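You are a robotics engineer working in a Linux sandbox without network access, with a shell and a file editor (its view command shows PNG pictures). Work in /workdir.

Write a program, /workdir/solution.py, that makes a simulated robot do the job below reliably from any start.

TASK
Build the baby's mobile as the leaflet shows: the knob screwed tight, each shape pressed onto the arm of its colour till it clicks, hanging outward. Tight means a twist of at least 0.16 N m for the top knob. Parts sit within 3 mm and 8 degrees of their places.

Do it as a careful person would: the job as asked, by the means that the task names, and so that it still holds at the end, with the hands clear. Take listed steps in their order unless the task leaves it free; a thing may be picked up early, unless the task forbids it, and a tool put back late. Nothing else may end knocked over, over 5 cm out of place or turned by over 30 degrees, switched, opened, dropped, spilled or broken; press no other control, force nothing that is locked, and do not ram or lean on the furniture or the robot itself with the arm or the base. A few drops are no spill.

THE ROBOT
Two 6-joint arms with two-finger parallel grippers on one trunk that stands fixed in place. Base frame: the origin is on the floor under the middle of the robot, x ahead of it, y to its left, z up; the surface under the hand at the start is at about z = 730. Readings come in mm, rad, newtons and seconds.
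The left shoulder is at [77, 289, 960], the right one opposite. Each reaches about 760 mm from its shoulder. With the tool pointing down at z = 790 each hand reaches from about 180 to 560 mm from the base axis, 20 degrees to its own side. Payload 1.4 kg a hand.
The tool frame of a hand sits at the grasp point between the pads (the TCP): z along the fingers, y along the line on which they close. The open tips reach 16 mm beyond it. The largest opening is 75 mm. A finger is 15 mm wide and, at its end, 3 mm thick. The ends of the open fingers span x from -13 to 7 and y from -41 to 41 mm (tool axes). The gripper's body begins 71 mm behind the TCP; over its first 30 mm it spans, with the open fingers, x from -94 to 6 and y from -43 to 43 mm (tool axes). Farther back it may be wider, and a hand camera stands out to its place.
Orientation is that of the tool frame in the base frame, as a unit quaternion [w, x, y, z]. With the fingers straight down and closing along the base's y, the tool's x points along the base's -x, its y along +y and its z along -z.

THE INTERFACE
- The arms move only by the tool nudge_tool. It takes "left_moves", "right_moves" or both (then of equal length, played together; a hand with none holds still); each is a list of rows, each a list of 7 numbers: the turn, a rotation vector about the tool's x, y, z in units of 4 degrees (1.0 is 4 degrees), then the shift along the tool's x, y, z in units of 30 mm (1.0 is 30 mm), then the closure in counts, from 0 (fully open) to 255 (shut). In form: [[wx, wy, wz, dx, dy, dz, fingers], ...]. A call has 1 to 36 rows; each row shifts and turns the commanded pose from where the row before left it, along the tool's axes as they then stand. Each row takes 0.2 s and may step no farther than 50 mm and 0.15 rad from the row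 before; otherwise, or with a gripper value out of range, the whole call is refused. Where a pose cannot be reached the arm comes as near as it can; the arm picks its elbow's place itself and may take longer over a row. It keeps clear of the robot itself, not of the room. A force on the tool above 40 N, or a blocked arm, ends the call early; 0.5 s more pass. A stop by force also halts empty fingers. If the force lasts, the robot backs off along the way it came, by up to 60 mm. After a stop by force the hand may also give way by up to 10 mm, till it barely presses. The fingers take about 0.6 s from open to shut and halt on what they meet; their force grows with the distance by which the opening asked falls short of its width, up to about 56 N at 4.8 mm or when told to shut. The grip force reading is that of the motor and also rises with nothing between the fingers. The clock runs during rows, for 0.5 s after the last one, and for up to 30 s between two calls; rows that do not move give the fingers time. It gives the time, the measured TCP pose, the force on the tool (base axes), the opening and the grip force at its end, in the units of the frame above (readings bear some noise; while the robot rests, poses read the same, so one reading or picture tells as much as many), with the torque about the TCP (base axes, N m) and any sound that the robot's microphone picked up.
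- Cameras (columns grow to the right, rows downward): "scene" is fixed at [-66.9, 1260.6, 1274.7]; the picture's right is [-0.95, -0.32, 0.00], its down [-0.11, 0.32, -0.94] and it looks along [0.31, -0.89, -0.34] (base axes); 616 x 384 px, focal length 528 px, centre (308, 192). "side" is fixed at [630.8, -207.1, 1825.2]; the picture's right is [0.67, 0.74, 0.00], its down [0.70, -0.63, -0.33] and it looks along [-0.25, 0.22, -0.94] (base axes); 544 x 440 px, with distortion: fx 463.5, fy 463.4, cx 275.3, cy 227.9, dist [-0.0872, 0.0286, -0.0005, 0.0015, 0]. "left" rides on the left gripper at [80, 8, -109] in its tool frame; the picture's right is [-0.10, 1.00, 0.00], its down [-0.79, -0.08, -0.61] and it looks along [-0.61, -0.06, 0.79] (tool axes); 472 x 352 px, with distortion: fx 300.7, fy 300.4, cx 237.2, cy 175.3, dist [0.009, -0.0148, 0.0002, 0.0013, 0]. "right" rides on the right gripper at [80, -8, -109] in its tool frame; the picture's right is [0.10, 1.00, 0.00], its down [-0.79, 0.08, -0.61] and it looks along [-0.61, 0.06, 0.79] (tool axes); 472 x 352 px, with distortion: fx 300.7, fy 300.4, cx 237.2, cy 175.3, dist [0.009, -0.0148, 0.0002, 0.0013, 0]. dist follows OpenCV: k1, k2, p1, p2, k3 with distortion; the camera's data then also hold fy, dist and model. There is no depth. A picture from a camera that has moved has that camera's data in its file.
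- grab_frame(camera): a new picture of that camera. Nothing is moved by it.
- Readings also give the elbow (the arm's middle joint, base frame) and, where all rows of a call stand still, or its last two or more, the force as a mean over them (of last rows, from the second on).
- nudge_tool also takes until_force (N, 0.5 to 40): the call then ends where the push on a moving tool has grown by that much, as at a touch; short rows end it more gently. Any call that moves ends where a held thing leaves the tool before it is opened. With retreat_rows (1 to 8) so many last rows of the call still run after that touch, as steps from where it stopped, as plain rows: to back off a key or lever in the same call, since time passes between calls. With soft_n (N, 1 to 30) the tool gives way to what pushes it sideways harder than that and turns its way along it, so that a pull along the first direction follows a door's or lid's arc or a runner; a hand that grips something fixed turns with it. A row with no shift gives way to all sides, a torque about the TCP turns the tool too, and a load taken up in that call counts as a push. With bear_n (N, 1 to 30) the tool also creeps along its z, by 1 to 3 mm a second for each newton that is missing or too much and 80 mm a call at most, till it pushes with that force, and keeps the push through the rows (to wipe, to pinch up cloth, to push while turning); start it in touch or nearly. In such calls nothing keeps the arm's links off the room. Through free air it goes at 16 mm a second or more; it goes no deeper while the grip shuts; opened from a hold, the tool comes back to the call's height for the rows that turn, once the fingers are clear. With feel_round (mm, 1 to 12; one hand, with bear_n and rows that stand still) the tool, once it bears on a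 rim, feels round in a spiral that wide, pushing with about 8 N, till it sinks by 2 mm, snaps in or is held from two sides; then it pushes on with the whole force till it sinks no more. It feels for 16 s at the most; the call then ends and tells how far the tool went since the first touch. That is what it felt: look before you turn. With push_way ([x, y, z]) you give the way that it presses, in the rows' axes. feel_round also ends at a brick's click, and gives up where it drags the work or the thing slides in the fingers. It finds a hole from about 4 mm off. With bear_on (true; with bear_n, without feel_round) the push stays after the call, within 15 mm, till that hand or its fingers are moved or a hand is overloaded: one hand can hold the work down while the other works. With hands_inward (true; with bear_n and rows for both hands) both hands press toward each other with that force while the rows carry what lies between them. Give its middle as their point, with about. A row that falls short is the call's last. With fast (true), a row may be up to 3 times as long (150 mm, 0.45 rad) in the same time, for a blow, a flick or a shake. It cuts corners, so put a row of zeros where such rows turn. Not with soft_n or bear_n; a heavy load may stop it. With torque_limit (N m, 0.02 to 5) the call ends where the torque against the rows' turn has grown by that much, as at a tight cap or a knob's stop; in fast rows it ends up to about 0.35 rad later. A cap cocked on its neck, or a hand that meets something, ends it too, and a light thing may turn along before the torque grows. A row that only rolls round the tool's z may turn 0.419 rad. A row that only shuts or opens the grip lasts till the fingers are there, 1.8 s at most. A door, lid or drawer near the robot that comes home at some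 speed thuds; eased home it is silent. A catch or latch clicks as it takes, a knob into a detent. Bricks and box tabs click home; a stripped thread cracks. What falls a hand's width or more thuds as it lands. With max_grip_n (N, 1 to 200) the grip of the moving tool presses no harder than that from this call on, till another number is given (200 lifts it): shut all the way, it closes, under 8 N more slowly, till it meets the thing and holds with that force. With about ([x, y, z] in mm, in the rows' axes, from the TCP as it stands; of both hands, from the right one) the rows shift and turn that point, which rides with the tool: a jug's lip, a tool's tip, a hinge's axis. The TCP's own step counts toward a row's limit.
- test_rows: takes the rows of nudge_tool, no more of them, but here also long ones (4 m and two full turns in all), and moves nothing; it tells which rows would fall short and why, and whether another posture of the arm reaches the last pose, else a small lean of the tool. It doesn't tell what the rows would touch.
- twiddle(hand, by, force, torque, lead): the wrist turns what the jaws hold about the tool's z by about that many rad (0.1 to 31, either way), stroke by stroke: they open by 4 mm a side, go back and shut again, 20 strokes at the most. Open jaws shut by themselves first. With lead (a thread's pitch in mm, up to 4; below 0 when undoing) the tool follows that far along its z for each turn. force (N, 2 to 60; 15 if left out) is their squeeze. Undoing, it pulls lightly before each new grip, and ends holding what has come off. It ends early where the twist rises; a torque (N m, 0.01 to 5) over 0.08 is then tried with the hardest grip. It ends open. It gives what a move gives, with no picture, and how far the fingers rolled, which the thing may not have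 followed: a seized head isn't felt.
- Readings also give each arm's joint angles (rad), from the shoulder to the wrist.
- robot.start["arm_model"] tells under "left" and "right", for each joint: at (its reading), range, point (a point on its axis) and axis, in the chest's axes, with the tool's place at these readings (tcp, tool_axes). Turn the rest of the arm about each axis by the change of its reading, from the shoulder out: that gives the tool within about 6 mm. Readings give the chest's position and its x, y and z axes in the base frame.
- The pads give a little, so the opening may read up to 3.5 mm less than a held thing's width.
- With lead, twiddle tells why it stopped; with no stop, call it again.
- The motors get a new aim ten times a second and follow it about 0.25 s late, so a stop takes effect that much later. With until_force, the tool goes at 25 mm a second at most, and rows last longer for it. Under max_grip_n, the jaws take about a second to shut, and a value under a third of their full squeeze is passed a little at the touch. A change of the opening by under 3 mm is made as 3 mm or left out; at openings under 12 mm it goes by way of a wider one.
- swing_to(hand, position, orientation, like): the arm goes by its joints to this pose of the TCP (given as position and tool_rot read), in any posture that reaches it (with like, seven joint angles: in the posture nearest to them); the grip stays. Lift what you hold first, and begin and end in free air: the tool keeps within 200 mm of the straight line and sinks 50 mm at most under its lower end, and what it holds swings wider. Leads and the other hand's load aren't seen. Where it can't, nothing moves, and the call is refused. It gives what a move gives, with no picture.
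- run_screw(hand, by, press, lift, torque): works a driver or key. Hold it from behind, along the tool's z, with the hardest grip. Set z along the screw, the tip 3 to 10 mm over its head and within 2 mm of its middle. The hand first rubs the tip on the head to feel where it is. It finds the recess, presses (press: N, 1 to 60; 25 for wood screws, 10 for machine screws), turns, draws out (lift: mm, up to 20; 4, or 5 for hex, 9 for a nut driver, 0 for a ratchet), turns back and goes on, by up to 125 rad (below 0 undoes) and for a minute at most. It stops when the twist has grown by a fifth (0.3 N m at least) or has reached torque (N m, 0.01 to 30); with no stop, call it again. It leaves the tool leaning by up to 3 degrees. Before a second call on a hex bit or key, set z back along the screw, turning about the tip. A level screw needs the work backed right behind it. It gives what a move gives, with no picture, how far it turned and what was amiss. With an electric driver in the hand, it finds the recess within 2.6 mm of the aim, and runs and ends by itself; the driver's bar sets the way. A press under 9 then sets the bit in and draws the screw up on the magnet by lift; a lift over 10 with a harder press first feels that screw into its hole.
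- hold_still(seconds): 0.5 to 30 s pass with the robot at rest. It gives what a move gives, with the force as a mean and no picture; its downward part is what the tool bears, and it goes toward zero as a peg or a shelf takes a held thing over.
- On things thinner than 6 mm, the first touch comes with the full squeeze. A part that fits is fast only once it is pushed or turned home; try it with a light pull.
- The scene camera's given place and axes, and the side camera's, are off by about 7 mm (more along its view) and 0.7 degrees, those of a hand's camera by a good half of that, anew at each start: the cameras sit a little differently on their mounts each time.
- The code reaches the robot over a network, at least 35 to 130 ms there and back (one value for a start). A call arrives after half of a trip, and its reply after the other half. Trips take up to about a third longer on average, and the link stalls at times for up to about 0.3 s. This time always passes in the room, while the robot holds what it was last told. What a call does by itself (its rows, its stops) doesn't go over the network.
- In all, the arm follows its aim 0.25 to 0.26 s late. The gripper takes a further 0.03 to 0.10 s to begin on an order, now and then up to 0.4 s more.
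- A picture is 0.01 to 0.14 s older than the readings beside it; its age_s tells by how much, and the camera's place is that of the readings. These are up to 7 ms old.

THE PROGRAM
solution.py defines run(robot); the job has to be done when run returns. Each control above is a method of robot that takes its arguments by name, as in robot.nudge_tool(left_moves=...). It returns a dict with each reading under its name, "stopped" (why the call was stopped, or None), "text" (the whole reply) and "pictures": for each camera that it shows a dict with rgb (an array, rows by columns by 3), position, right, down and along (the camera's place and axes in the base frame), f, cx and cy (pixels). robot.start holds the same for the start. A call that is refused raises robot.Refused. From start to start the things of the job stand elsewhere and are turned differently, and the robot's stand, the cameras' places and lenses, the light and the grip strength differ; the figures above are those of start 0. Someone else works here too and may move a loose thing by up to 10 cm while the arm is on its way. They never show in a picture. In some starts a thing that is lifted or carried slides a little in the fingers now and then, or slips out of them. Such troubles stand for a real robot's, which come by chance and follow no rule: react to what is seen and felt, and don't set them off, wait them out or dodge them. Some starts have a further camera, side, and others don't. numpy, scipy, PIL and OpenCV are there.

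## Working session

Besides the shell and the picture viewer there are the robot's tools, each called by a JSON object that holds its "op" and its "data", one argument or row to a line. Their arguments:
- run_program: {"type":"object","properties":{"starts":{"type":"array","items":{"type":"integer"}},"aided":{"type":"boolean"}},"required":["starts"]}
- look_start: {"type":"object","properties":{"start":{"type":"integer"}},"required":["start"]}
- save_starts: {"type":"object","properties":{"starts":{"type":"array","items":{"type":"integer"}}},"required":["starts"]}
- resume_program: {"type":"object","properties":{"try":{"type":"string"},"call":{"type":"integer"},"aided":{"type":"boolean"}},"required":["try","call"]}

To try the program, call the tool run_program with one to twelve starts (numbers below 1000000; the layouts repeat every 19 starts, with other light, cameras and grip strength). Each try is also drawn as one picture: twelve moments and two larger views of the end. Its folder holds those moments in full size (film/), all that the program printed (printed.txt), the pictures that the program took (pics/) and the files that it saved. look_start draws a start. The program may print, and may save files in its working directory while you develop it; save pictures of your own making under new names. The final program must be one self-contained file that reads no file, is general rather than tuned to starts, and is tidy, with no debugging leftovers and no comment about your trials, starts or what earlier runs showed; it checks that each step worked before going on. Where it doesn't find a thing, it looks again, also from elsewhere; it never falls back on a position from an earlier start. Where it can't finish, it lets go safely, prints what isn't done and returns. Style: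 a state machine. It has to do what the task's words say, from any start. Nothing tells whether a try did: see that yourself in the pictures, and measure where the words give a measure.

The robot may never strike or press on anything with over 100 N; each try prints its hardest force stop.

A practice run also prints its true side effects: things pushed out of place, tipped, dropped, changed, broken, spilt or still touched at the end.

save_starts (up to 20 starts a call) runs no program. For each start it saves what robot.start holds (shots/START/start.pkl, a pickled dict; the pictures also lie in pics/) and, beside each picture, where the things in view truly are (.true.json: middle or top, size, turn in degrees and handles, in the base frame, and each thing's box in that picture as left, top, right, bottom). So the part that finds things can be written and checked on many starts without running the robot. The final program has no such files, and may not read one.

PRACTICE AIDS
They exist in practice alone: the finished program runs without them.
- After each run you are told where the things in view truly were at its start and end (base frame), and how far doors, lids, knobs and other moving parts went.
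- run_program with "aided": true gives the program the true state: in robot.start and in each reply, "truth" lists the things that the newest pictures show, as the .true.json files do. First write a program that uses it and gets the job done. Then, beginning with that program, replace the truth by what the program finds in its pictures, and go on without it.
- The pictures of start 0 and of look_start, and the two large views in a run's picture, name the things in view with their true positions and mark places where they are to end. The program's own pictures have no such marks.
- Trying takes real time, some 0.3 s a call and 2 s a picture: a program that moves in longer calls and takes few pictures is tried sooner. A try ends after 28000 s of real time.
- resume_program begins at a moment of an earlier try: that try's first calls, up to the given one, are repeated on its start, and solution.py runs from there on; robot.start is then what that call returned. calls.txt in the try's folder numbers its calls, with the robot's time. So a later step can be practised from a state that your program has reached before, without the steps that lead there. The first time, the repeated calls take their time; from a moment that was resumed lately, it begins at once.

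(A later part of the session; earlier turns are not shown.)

```bash
cd /workdir/src && sed -i 's/body = \[box(-95, 10, -50, 50, -90, -56)/body = [box(-95, 10, -50, 50, -90, -64)/' c_mesh.py && cat > e_vis.py <<'E'
# ---------------------------------------------------------------------------------------------------------------------
# Seeing

# Hue in degrees, saturation and least brightness of each colour; a later entry overrides an earlier one.
PALETTE = [("green", (62, 148), (0.12, 1), 0.04), ("wood", (26, 52), (0.26, 1), 0.27), ("white", (-15, 75), (0, 0.26), 0.4),
           ("white", (-15, 345), (0, 0.12), 0.45), ("pink", (-15, 19), (0.17, 1), 0.2), ("red", (-15, 19), (0.62, 1), 0.12),
           ("orange", (19, 34), (0.66, 1), 0.2), ("yellow", (42.5, 60), (0.6, 1), 0.22), ("teal", (150, 186), (0.28, 1), 0.08),
           ("blue", (186, 235), (0.28, 1), 0.08), ("purple", (250, 345), (0.18, 1), 0.08)]
LAST_ROW = 262  # farther down, a hand's camera sees little but its own gripper
GAMMA = 1.0
RANDOM = np.random.default_rng(1)

Outline = namedtuple("Outline", "points round normals outer colours lengths share")
Match = namedtuple("Match", "pose information gradient support filled clean surprise length share")


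class Picture:
    """A picture without its lens's distortion, with a colour's number for each pixel."""

    def __init__(self, shot):
        self.focal = np.array([shot["f"], shot.get("fy", shot["f"])])
        self.centre = np.array([shot["cx"], shot["cy"]]) - 0.5
        lens = np.array([[self.focal[0], 0, self.centre[0]], [0, self.focal[1], self.centre[1]], [0, 0, 1]])
        rgb = np.asarray(shot["rgb"], np.float32) / 255
        maps = cv2.initUndistortRectifyMap(lens, np.array(shot.get("dist", [0.0] * 5)), None, lens, rgb.shape[1::-1],
                                           cv2.CV_32FC1)
        self.rgb = cv2.remap(rgb, *maps, cv2.INTER_CUBIC, borderMode=cv2.BORDER_REPLICATE).clip(0, 1)
        self.light = 255 * self.rgb ** GAMMA
        self.size = np.array([rgb.shape[1], LAST_ROW])
        hue, saturation, value = cv2.split(cv2.cvtColor(cv2.GaussianBlur(self.rgb, (0, 0), 0.7), cv2.COLOR_RGB2HSV))
        hue = (hue + 15) % 360 - 15
        self.labels = np.zeros(hue.shape, np.uint8)
        for colour, (hue0, hue1), (saturation0, saturation1), least in PALETTE:
            fits = (hue >= hue0) & (hue < hue1) & (saturation >= saturation0) & (saturation <= saturation1)
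            self.labels[fits & (value > least)] = COLOURS.index(colour)
        self.blurs = {}

    def pixels(self, points):
        return points[..., :2] / np.maximum(points[..., 2:], 1e-3) * self.focal + self.centre

    def rays(self, pixels):
        flat = (np.atleast_2d(pixels) - self.centre) / self.focal
        return np.column_stack([flat, np.ones(len(flat))])

    def shows(self, pixels, border=3):
        return ((pixels > border) & (pixels < self.size - 1 - border)).all(-1)

    def share_of(self, colours, pixels, blur):
        """How much there is of each colour round the pixel that goes with it; pixels is (tries, colours, 2)."""
        shares = np.zeros(pixels.shape[:2], np.float32)
        for colour in np.unique(colours):
            if (colour, blur) not in self.blurs:
                self.blurs[colour, blur] = cv2.GaussianBlur((self.labels == colour).astype(np.float32), (0, 0), blur)
            at = np.ascontiguousarray(pixels[:, colours == colour], np.float32)
            shares[:, colours == colour] = cv2.remap(self.blurs[colour, blur], at, None, cv2.INTER_LINEAR,
                                                     borderMode=cv2.BORDER_REPLICATE)
        return shares

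    def project(self, outline, pose):
        """The outline's pixels, and how they move with a twist of the pose."""
        seen = carried(pose, outline.points)
        by_point = np.concatenate([np.tile(np.eye(2), (len(seen), 1, 1)), -(seen[:, :2] / seen[:, 2:])[:, :, None]], 2)
        by_shift = by_point * (self.focal / seen[:, 2:])[:, :, None] @ pose[:3, :3]
        slopes = np.concatenate([by_shift, np.cross(outline.points[:, None], by_shift)], 2)
        slopes[outline.round, :, 5] = 0
        return self.pixels(seen), slopes

    def outline(self, model, pose, screens):
        """The samples of the model's edges that show in the picture; screens are meshes that may hide them."""
        seen = carried(pose, model.points)
        facing = np.einsum("nki,ni->nk", model.normals[model.sides], inverse(pose)[:3, 3] - model.points) > 0
        outer = facing[:, 0] != facing[:, 1]
        keep = np.flatnonzero((outer | (model.sharp & facing[:, 0])) & (seen[:, 2] > 15))
        keep = keep[first_hit(seen[keep, :2] / seen[keep, 2:], carried(pose, model.verts), model.faces) > seen[keep, 2] - 0.3]
        whole = max(1, outer[keep].sum())
        keep = keep[self.shows(self.pixels(seen[keep]))]
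        for screen in screens:
            keep = keep[first_hit(seen[keep, :2] / seen[keep, 2:], *screen) > seen[keep, 2] - 1.0]
        along = self.pixels(seen[keep] + model.steps[keep] @ pose[:3, :3].T) - self.pixels(seen[keep])
        lengths = norm(along, axis=1) + 1e-9
        normals = along[:, ::-1] * (1, -1) / lengths[:, None] * np.where(facing[keep, 0], -1, 1)[:, None]
        colours = model.colours[np.where(facing[keep, 0], model.sides[keep, 0], model.sides[keep, 1])]
        return Outline(model.points[keep], model.round[keep], normals, outer[keep], colours, np.minimum(lengths, 6),
                       outer[keep].sum() / whole)

    def edges(self, outline, pixels, reach):
        """For each sample, how far along its normal the likeliest edge lies, and that edge's contrast."""
        steps = np.arange(-np.ceil(2.5 * reach + 3), np.ceil(2.5 * reach + 3) + 0.1, 0.5)
        at = (pixels[:, None] + outline.normals[:, None] * steps[:, None]).astype(np.float32)
        aside = (0.8 * outline.normals[:, None, ::-1] * (1, -1)).astype(np.float32)
        profile = sum(cv2.remap(self.light, at + k * aside, None, cv2.INTER_CUBIC, borderMode=cv2.BORDER_REPLICATE)
                      for k in (-1, 0, 1)) / 3
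        contrast = norm(profile[:, 4:] - profile[:, 2:-2], axis=2)[:, :-2]
        contrast = np.pad(contrast, ((0, 0), (3, 3)))
        own = self.share_of(outline.colours, at.transpose(1, 0, 2), 0.6).T
        agreement = (0.3 + np.roll(own, 3, 1)) * (1.3 - np.roll(own, -3, 1))
        peaks = (contrast > np.roll(contrast, 1, 1)) & (contrast >= np.roll(contrast, -1, 1))
        score = peaks * np.sqrt(contrast) * np.exp(-0.5 * (steps / (1.3 * reach)) ** 2)
        best = (score * np.where(outline.outer[:, None], agreement, 1))[:, 4:-4].argmax(1) + 4
        before, top, after = (contrast[np.arange(len(best)), best + k] for k in (-1, 0, 1))
        offset = steps[best] + (0.25 * (before - after) / np.minimum(before - 2 * top + after, -1e-6)).clip(-0.5, 0.5)
        return offset, top * peaks[np.arange(len(best)), best]

    def search(self, model, pose, cov, screens):
        """Brings the model's silhouette roughly over the patch of its colours, within what cov allows."""
        guess, stiffness, reach = pose, np.linalg.inv(cov), None
        for blur in (16, 8, 4, 4, 2, 2):
            outline = self.outline(model, guess, screens)
            pick = np.flatnonzero(outline.outer)
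            pick = pick[::len(pick) // 70 + 1]
            if len(pick) < 6:
                break
            pixels, slopes = (part[pick] for part in self.project(outline, guess))
            motion = np.einsum("nki,nkj->ij", slopes, slopes) / (2 * len(pick))
            if np.trace(motion @ cov) < (0.8 * blur) ** 2:
                continue
            scatter = 1.7 * cov if reach is None else np.linalg.inv(stiffness + motion / reach ** 2)
            tries = RANDOM.standard_normal((500, 6)) @ np.linalg.cholesky(scatter).T * RANDOM.uniform(0.2, 1.2, (500, 1))
            tries[0] = 0
            at, step = pixels + np.einsum("nki,ti->tnk", slopes, tries), outline.normals[pick] * blur
            colours = outline.colours[pick]
            score = (self.share_of(colours, at - step, blur) - self.share_of(colours, at + step, blur)).mean(1)
            away = tries + between(pose, guess)
            score = 30 * score / max(score.max(), 0.02) - 0.5 * np.einsum("ti,ij,tj->t", away, stiffness, away)
            guess, reach = guess @ untwist(tries[np.argsort(score)[-4:]].mean(0)), 0.8 * blur
        return guess

    def match(self, model, pose, cov, screens):
        """Fits the model's edges to the picture's, from a pose with this covariance. None if too little of it shows."""
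        cov = cov + spread(0.02, 0.02, 0.01, 0.01)
        guess, stiffness = self.search(model, pose, cov, screens), np.linalg.inv(cov)
        for reach in (2.5, 1.8, 1.2, 0.9, 0.8):
            if reach in (2.5, 1.2):
                outline = self.outline(model, guess, screens)
                if outline.lengths[outline.outer].sum() < 30:
                    return None
            pixels, slopes = self.project(outline, guess)
            offset, contrast = self.edges(outline, pixels, reach)
            slopes = np.einsum("nk,nki->ni", outline.normals, slopes)
            trust = outline.lengths * np.clip((contrast - 2.5) / 12, 0, 1) * np.where(outline.outer, 1, 0.5 / reach)
            trust /= 0.35 ** 2 * max(6, trust.sum() / 35)
            away, step = between(pose, guess), np.zeros(6)
            for scale in (1.0, 0.6, 0.45):
                weights = trust / (1 + ((offset - slopes @ step) / (scale * reach)) ** 2)
                information = slopes.T @ (slopes * weights[:, None])
                step = np.linalg.solve(information + stiffness, slopes.T @ (weights * offset) - stiffness @ away)
            guess, offset = guess @ untwist(step), offset - slopes @ step
        counted = outline.lengths * outline.outer * (outline.colours != COLOURS.index("steel"))
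        inside, outside = self.share_of(outline.colours, pixels + np.multiply.outer((-1.8, 2.5), outline.normals), 0.6)
        support, filled, clean = (counted @ value / max(counted.sum(), 1) for value in
                                  ((np.abs(offset) < 0.9) & (contrast > 4), inside > 0.35, outside < 0.5))
        away = between(pose, guess)
        return Match(guess, information, -slopes.T @ (weights * offset), support, filled, clean,
                     away @ stiffness @ away, counted.sum(), outline.share)


def convincing(match, least=0.6):
    return match is not None and min(match.support, match.filled) >= least and match.surprise < 30


def rest_doubt(world, name, pose):
    """How sure the height and tilt are of a thing that has been found to lie at about this pose."""
    points = carried(pose, MODELS[name].verts)
    level = np.ptp(world.ground(np.concatenate([points + (x, y, 0) for x in (-6, 6) for y in (-6, 6)]))) == 0
    if name in SHAPES or not level:
        return spread(40, 5, 10, 0.5 if name == "knob" else 30, pose[2, :3])
    return spread(40, 0.5, 0.5, 0.5 if name == "knob" and abs(pose[2, 2]) > 0.9 else 30, pose[2, :3])


class Sight:
    """One picture of a hand's camera, and what it tells the world."""

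    def __init__(self, world, side, shot):
        self.world, self.side, self.camera, self.picture = world, side, (side, "camera"), Picture(shot)
        self.matches = {}

    def gripper(self, side):
        return gripper_model(round(2 * self.world.opening[side]) / 2)

    def screens(self, name, pose):
        """The meshes, in the camera's frame, of all that may stand before a thing at this pose."""
        centre, radius = carried(pose, MODELS[name].middle), MODELS[name].radius
        others = [(other, MODELS[other]) for other in self.world.things() if other != name]
        screens, view = [], inverse(self.world.pose(self.camera))
        for other, model in others + [(side, self.gripper(side)) for side in SIDES]:
            place = view @ self.world.pose(other)
            middle = carried(place, model.middle)
            angles = [np.arcsin(r / norm(c)) if r < norm(c) else np.pi for c, r in ((centre, radius), (middle, model.radius))]
            if np.arccos(np.clip(unit(centre) @ unit(middle), -1, 1)) < sum(angles) + 0.05:
                screens.append((carried(place, model.verts), model.faces))
        return screens

    def take(self, name, match):
        self.world.observe(self.camera, name, match.pose, match.information, match.gradient)
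        self.matches[name] = match

    def calibrate_mount(self):
        """Measures the camera's seat on the hand from the outline of the empty fingers."""
        match = self.picture.match(self.gripper(self.side), self.world.relative(self.camera, self.side),
                                   self.world.doubt(self.camera, self.side), [])
        if match is not None and match.support > 0.55 and match.surprise < 30:
            self.take(self.side, match)

    def in_view(self, name):
        points = carried(self.world.relative(self.camera, name), MODELS[name].cloud[:150])
        return np.mean(self.picture.shows(self.picture.pixels(points)) & (points[:, 2] < 750))

    def compare(self, name, extra=0):
        pose = self.world.relative(self.camera, name)
        return self.picture.match(MODELS[name], pose, self.world.doubt(self.camera, name) + extra, self.screens(name, pose))

    def track(self, name):
        """Refines a known thing's pose. True if it is there, False if it should show and doesn't, else None."""
        match = self.compare(name) if self.in_view(name) > 0.08 else None
        if convincing(match):
            self.take(name, match)
            return True
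        return None if match is None or match.share < 0.25 or match.length < 70 else False

    def recapture(self, name, loose, cov):
        """Seeks a thing near its place, supposing that loose, which it is or belongs to, has shifted as cov says."""
        to_thing = adjoint(self.world.relative(name, loose))
        match = self.compare(name, to_thing @ cov @ to_thing.T)
        if not convincing(match, 0.7):
            return False
        self.world.loosen(loose, cov)
        self.take(name, match)
        return True

    def on_plane(self, pixels, z):
        camera = self.world.pose(self.camera)
        rays = self.picture.rays(pixels) @ camera[:3, :3].T
        return camera[:3, 3] + rays * ((z - camera[2, 3]) / np.minimum(rays[:, 2], -1e-3))[:, None]

    def patches(self, colour, hidden=()):
        """The connected patches of a colour: the pixels of each, its middle on the board's plane, and its area in mm."""
        mask = (self.picture.labels[:LAST_ROW] == colour).astype(np.uint8)
        for name in hidden:
            points = carried(self.world.relative(self.camera, name), MODELS[name].verts)
            for corners in points[MODELS[name].faces[MODELS[name].colours == colour]]:
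                if corners[:, 2].min() > 30:
                    cv2.fillConvexPoly(mask, self.picture.pixels(corners).round().astype(np.int32), 0)
        mask = cv2.morphologyEx(mask, cv2.MORPH_OPEN, np.ones((3, 3), np.uint8))
        count, numbers, stats, centres = cv2.connectedComponentsWithStats(mask)
        for k in range(1, count):
            if stats[k, cv2.CC_STAT_AREA] >= 40:
                middle = self.on_plane(centres[k], BOARD_Z + 8)[0]
                depth = carried(inverse(self.world.pose(self.camera)), middle)[2]
                if depth < 800:
                    area = stats[k, cv2.CC_STAT_AREA] * (depth / self.picture.focal[0]) ** 2
                    yield np.argwhere(numbers == k)[:, ::-1], middle, area

    def guesses(self, name, patch):
        """Resting poses in which the thing would cover this patch, the best first, each with its score."""
        model, view = MODELS[name], inverse(self.world.pose(self.camera))
        cloud, colours = model.cloud[:220], model.colours[model.cloud_faces[:220]]
        anchor, spots = cloud[colours == model.main_colour].mean(0), patch[::len(patch) // 50 + 1]
        near = 1 + 2 * np.sqrt(len(patch) / np.sum(colours == model.main_colour))
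        rests = model.rests() + ([shift(z=POST_HEIGHT + 1) @ spin(LEFT, 5)] if name in SHAPES else [])
        found = []
        for rest in rests:
            height = carried(rest, anchor)[2]
            ground = self.world.ground(self.on_plane(patch.mean(0), BOARD_Z + height))[0]
            middle = self.on_plane(patch.mean(0), ground + height)[0]
            period = model.yaw_period if abs(rest[2, 2]) > 0.99 else 360
            poses = [frame(middle) @ spin(UP, yaw) @ frame(-anchor @ rest[:3, :3].T, rest[:3, :3])
                     for yaw in range(0, period, 10)]
            pixels = np.array([self.picture.pixels(carried(view @ pose, cloud)) for pose in poses])
            shown = self.picture.shows(pixels) & (self.picture.share_of(0 * colours, pixels, 1) < 0.7)
            inside = np.sum(self.picture.share_of(colours, pixels, 1) * shown, 1) / (0.7 * shown.sum(1) + 0.3 * len(cloud))
            gaps = np.array([cKDTree(each[colours == model.main_colour]).query(spots)[0] for each in pixels])
            score = inside * np.exp(-(gaps / near) ** 2).mean(1)
            peaks = np.flatnonzero((score >= np.roll(score, 1)) & (score >= np.roll(score, -1)))
            found += [(score[k], poses[k]) for k in peaks[np.argsort(-score[peaks])[:2]]]
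        return sorted(found, key=lambda guess: -guess[0])

    def find(self, name):
        """Seeks a loose part anywhere in the picture, and enters it in the world if it is there."""
        model, view, best = MODELS[name], inverse(self.world.pose(self.camera)), None
        least, most = PATCH_AREAS["arm" if name in ARMS else "shape" if name in SHAPES else name]
        for patch, middle, area in self.patches(model.main_colour, [n for n in self.world.things() if n != name]):
            if not (least < area < most and 150 < middle[0] < 860 and abs(middle[1]) < 760):
                continue
            guesses = self.guesses(name, patch)
            for score, pose in guesses[:4]:
                if score < max(0.3, 0.75 * guesses[0][0]):
                    break
                tilt = 10 if name in SHAPES else 4
                cov = spread(4, 7, tilt, 12 if model.yaw_period < 360 else 8, pose[2, :3])
                match = self.picture.match(model, view @ pose, cov, self.screens(name, view @ pose))
                if convincing(match, 0.7) and match.share > 0.6 and match.clean > 0.6:
                    merit = 2 * match.support + match.filled + match.clean + 0.5 * score - 0.005 * match.surprise
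                    if best is None or merit > best[0]:
                        best = merit, pose, match
        if best is None:
            return False
        _, pose, match = best
        self.world.add(name, None, pose, rest_doubt(self.world, name, pose))
        self.take(name, match)
        return True


# The least and the most that each kind of part shows of its main colour, in square mm.
PATCH_AREAS = {"foot": (6000, 24000), "mast": (1500, 9000), "disc": (350, 3600), "arm": (500, 3600), "knob": (300, 1500),
               "shape": (250, 4500)}


E
cd .. && cat > dev/dbg.py <<'E'
import pickle,time,sys
sys.path.insert(0,'/workdir')
np.set_printoptions(precision=2,suppress=True,linewidth=200)
TRUE={'foot':'weighted foot','mast':'mobile mast','disc':'hub disc','knob':'top knob','board':'green project board','leaflet':'baby mobile leaflet'}
TRUE.update({n:n.replace('/',' and ') for n in ARMS});TRUE.update({n:f'{c} hanging {n}' for n,c in SHAPES.items()})
def overlay(s,scale=2,names=None,crop=None):
    im=cv2.resize((255*s.picture.rgb[:LAST_ROW+20,:,::-1]**.8).astype(np.uint8),None,fx=scale,fy=scale,interpolation=cv2.INTER_CUBIC)
    for n in names or s.world.things():
        T=s.world.relative(s.camera,n);o=s.picture.outline(MODELS[n],T,s.screens(n,T))
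        if len(o.points)==0: continue
        for u,k in zip(s.picture.pixels(carried(T,o.points)),o.outer):
            cv2.circle(im,tuple(np.round((u+.5)*scale-.5).astype(int).tolist()),1 if scale>2.5 else 0,((255,0,255) if k else (255,255,0)) if n in s.matches else (0,0,255),-1)
    if crop: im=im[int(crop[1]*scale):int(crop[3]*scale),int(crop[0]*scale):int(crop[2]*scale)]
    return im
PAL=np.array([(0,0,0),(0,90,0),(110,170,210),(255,255,255),(180,160,255),(0,0,255),(0,130,255),(0,255,255),(170,200,0),(255,80,0),(200,0,150),(128,128,128)],np.uint8)
def mstr(m): return 'None' if m is None else 's%.2f f%.2f c%.2f x%.0f L%.0f sh%.2f'%m[3:]
def middle_of(w,n): return carried(w.pose(n),MODELS[n].middle)
E
cat > dev/t1.py <<'E'
from mont import mont
def rd(w,o):
    for side in SIDES:
        q=o[side+'_tool_rot'];w.read(side,arm_joints(side,frame(o[side+'_position'],Rotation.from_quat([*q[1:],q[0]]).as_matrix())),o[side+'_opening'])
def replay(run,show=(),verbose=(),upto=999):
    L=pickle.load(open(f'runs/{run}/log.pkl','rb'));w=World();ims=[];n=0;cal={s:0 for s in SIDES};stat=[]
    for i,e in enumerate(L):
        if e[0]=='go': rd(w,e[4]);continue
        T={t['name']:t for t in e[4]['truth']};n+=1
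        if n>upto: break
        if 'board' not in w:
            b=T[TRUE['board']];w.add('board',None,frame((b['centre'][0]+8,b['centre'][1]-8,739),UP*(b['yaw']+1)*DEGREE),spread(15,.01,.01,2))
        t0=time.time();s=Sight(w,e[1],e[4]['pictures'][e[1]])
        if cal[e[1]]<2: s.calibrate_mount();cal[e[1]]+=1;print('mount',mstr(s.matches.get(e[1])))
        out=[]
        for name in w.things():
            m=s.compare(name) if s.in_view(name)>.08 else None
            r=s.track(name)
            if r is False or n in verbose: out.append(f'{name}:{r} {mstr(m)}')
            if m is not None: stat.append((name,r,*m[3:]))
        for name in PARTS:
            if name not in w and s.find(name): out.append('FOUND %s %s'%(name,mstr(s.matches[name])))
        if out: print(n,e[1],'%.1fs'%(time.time()-t0),'; '.join(out))
        if n in show: ims+=[overlay(s,1.3),cv2.resize(PAL[s.picture.labels[:282]],None,fx=1.3,fy=1.3,interpolation=0)]
        last=T
    B=last[TRUE['board']];G=frame((*B['centre'][:2],739),UP*B['yaw']*DEGREE)@inverse(w.pose('board'))
    print('; '.join(f"{n} {carried(G,middle_of(w,n))-last[TRUE[n]]['centre']}" for n in w.things() if TRUE[n] in last and n!='board'))
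    if ims: mont(ims,'v/a.png',3 if len(ims)%3==0 else 2)
    return w,stat
if __name__=='__main__':
    w,stat=replay(sys.argv[1],eval(sys.argv[2]),upto=int(sys.argv[3]))
    for n in w.things():
        a=np.array([x[2:] for x in stat if x[0]==n]);
        if len(a): print(n,len(a),np.median(a,0)[:4],np.percentile(a,10,0)[:3])
E
cat > dev/r.sh <<'E'
#!/bin/bash
# r.sh script args : run dev script on top of the sources
cd /workdir; f=$1; shift; t=/tmp/t_$(basename $f)_$$.py; cat src/[a-z]_*.py dev/dbg.py $f > $t; OMP_NUM_THREADS=1 OPENBLAS_NUM_THREADS=1 python3 $t "$@"
E
chmod +x dev/r.sh; time dev/r.sh dev/t1.py 004_start3 "(1,2,3)" 24 | cut -c1-420
```

```text
mount s0.95 f0.94 c0.95 x4 L493 sh0.28
1 left 1.0s FOUND foot s0.97 f0.98 c0.73 x6 L394 sh0.89; FOUND knob s1.00 f1.00 c1.00 x1 L102 sh1.00; FOUND star s0.74 f0.73 c0.81 x5 L139 sh0.64
mount s0.96 f0.36 c0.99 x0 L493 sh0.28
2 left 0.8s FOUND mast s0.94 f0.99 c0.92 x8 L400 sh0.80; FOUND moon s0.75 f0.74 c0.87 x19 L107 sh0.81; FOUND sun s0.90 f1.00 c0.79 x2 L179 sh0.94
3 left 0.9s star:False s0.34 f0.22 c0.88 x1 L186 sh0.80; FOUND disc s0.99 f1.00 c0.87 x0 L115 sh1.00; FOUND yellow/blue arm s0.99 f0.98 c0.97 x7 L476 sh0.96; FOUND orange/purple arm s0.99 f0.95 c0.99 x0 L583 sh1.00
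4 left 0.7s star:False s0.20 f0.11 c0.90 x4 L149 sh0.68
6 left 0.4s star:False s0.37 f0.52 c0.71 x6 L144 sh0.72
7 left 0.4s moon:False s0.55 f0.56 c0.92 x12 L76 sh0.31; star:False s0.29 f0.21 c0.76 x3 L300 sh0.86
8 left 0.5s star:False s0.35 f0.14 c0.86 x1 L182 sh0.74
9 left 0.6s star:False s0.33 f0.41 c0.72 x1 L222 sh0.89
10 left 0.7s star:False s0.31 f0.41 c0.73 x1 L216 sh0.89
11 left 0.6s star:False s0.29 f0.40 c0.72 x1 L219 sh0.88
12 left 0.6s moon:False s0.51 f0.56 c0.74 x1 L92 sh0.40; star:False s0.28 f0.16 c0.87 x1 L296 sh0.84
14 left 0.4s star:False s0.39 f0.11 c0.70 x9 L109 sh0.59; FOUND pink/teal arm s0.93 f0.98 c1.00 x2 L408 sh0.95
15 left 0.5s pink/teal arm:False s0.50 f0.88 c0.88 x65 L240 sh0.59; star:False s0.33 f0.26 c0.79 x0 L139 sh0.70
16 left 0.5s star:False s0.30 f0.09 c0.91 x3 L202 sh0.79
17 left 0.5s pink/teal arm:False s0.56 f0.80 c0.99 x107 L402 sh1.00; star:False s0.29 f0.38 c0.62 x1 L173 sh0.86
19 left 0.6s star:False s0.31 f0.17 c0.89 x0 L149 sh0.65
20 left 0.4s star:False s0.34 f0.15 c0.84 x16 L182 sh0.70
21 left 0.4s star:False s0.31 f0.10 c0.88 x0 L214 sh0.82
22 left 0.4s star:False s0.39 f0.06 c0.90 x0 L200 sh0.78
23 left 0.3s star:False s0.29 f0.28 c0.66 x3 L274 sh0.85
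24 left 0.3s star:False s0.30 f0.21 c0.88 x1 L156 sh0.35
foot [ 0.31 -0.5   0.57]; mast [-0.02 -0.08 -0.17]; disc [ 2.3  -1.07 -0.14]; knob [ 1.2 -0.4  0.9]; yellow/blue arm [2.21 0.04 0.98]; pink/teal arm [ 4.61 -0.11 -1.78]; orange/purple arm [2.15 0.03 1.03]; moon [-36.26  21.57  -5.88]; star [-96.99 383.75  33.91]; sun [-1.32  0.38  0.16]
board 24 [0.98 0.85 1.   1.4 ] [0.82 0.6  0.92]
foot 18 [0.98 1.   0.79 1.09] [0.94 0.98 0.74]
mast 16 [0.99 1.   0.99 1.  ] [0.95 1.   0.87]
disc 19 [0.99 0.95 0.92 1.15] [0.97 0.93 0.87]
knob 20 [1.   1.   1.   0.36] [0.96 0.8  1.  ]
yellow/blue arm 18 [0.97 0.91 0.99 0.28] [0.77 0.69 0.92]
pink/teal arm 6 [ 0.8   0.87  1.   38.84] [0.53 0.82 0.94]
orange/purple arm 17 [0.97 0.94 0.99 0.56] [0.83 0.73 0.95]
moon 3 [0.51 0.56 0.92 1.04] [0.51 0.11 0.77]
star 20 [0.31 0.19 0.84 1.43] [0.29 0.09 0.7 ]
sun 2 [0.96 1.   0.86 1.76] [0.96 0.99 0.81]
real	0m13.853s
user	0m13.548s
sys	0m0.172s
```

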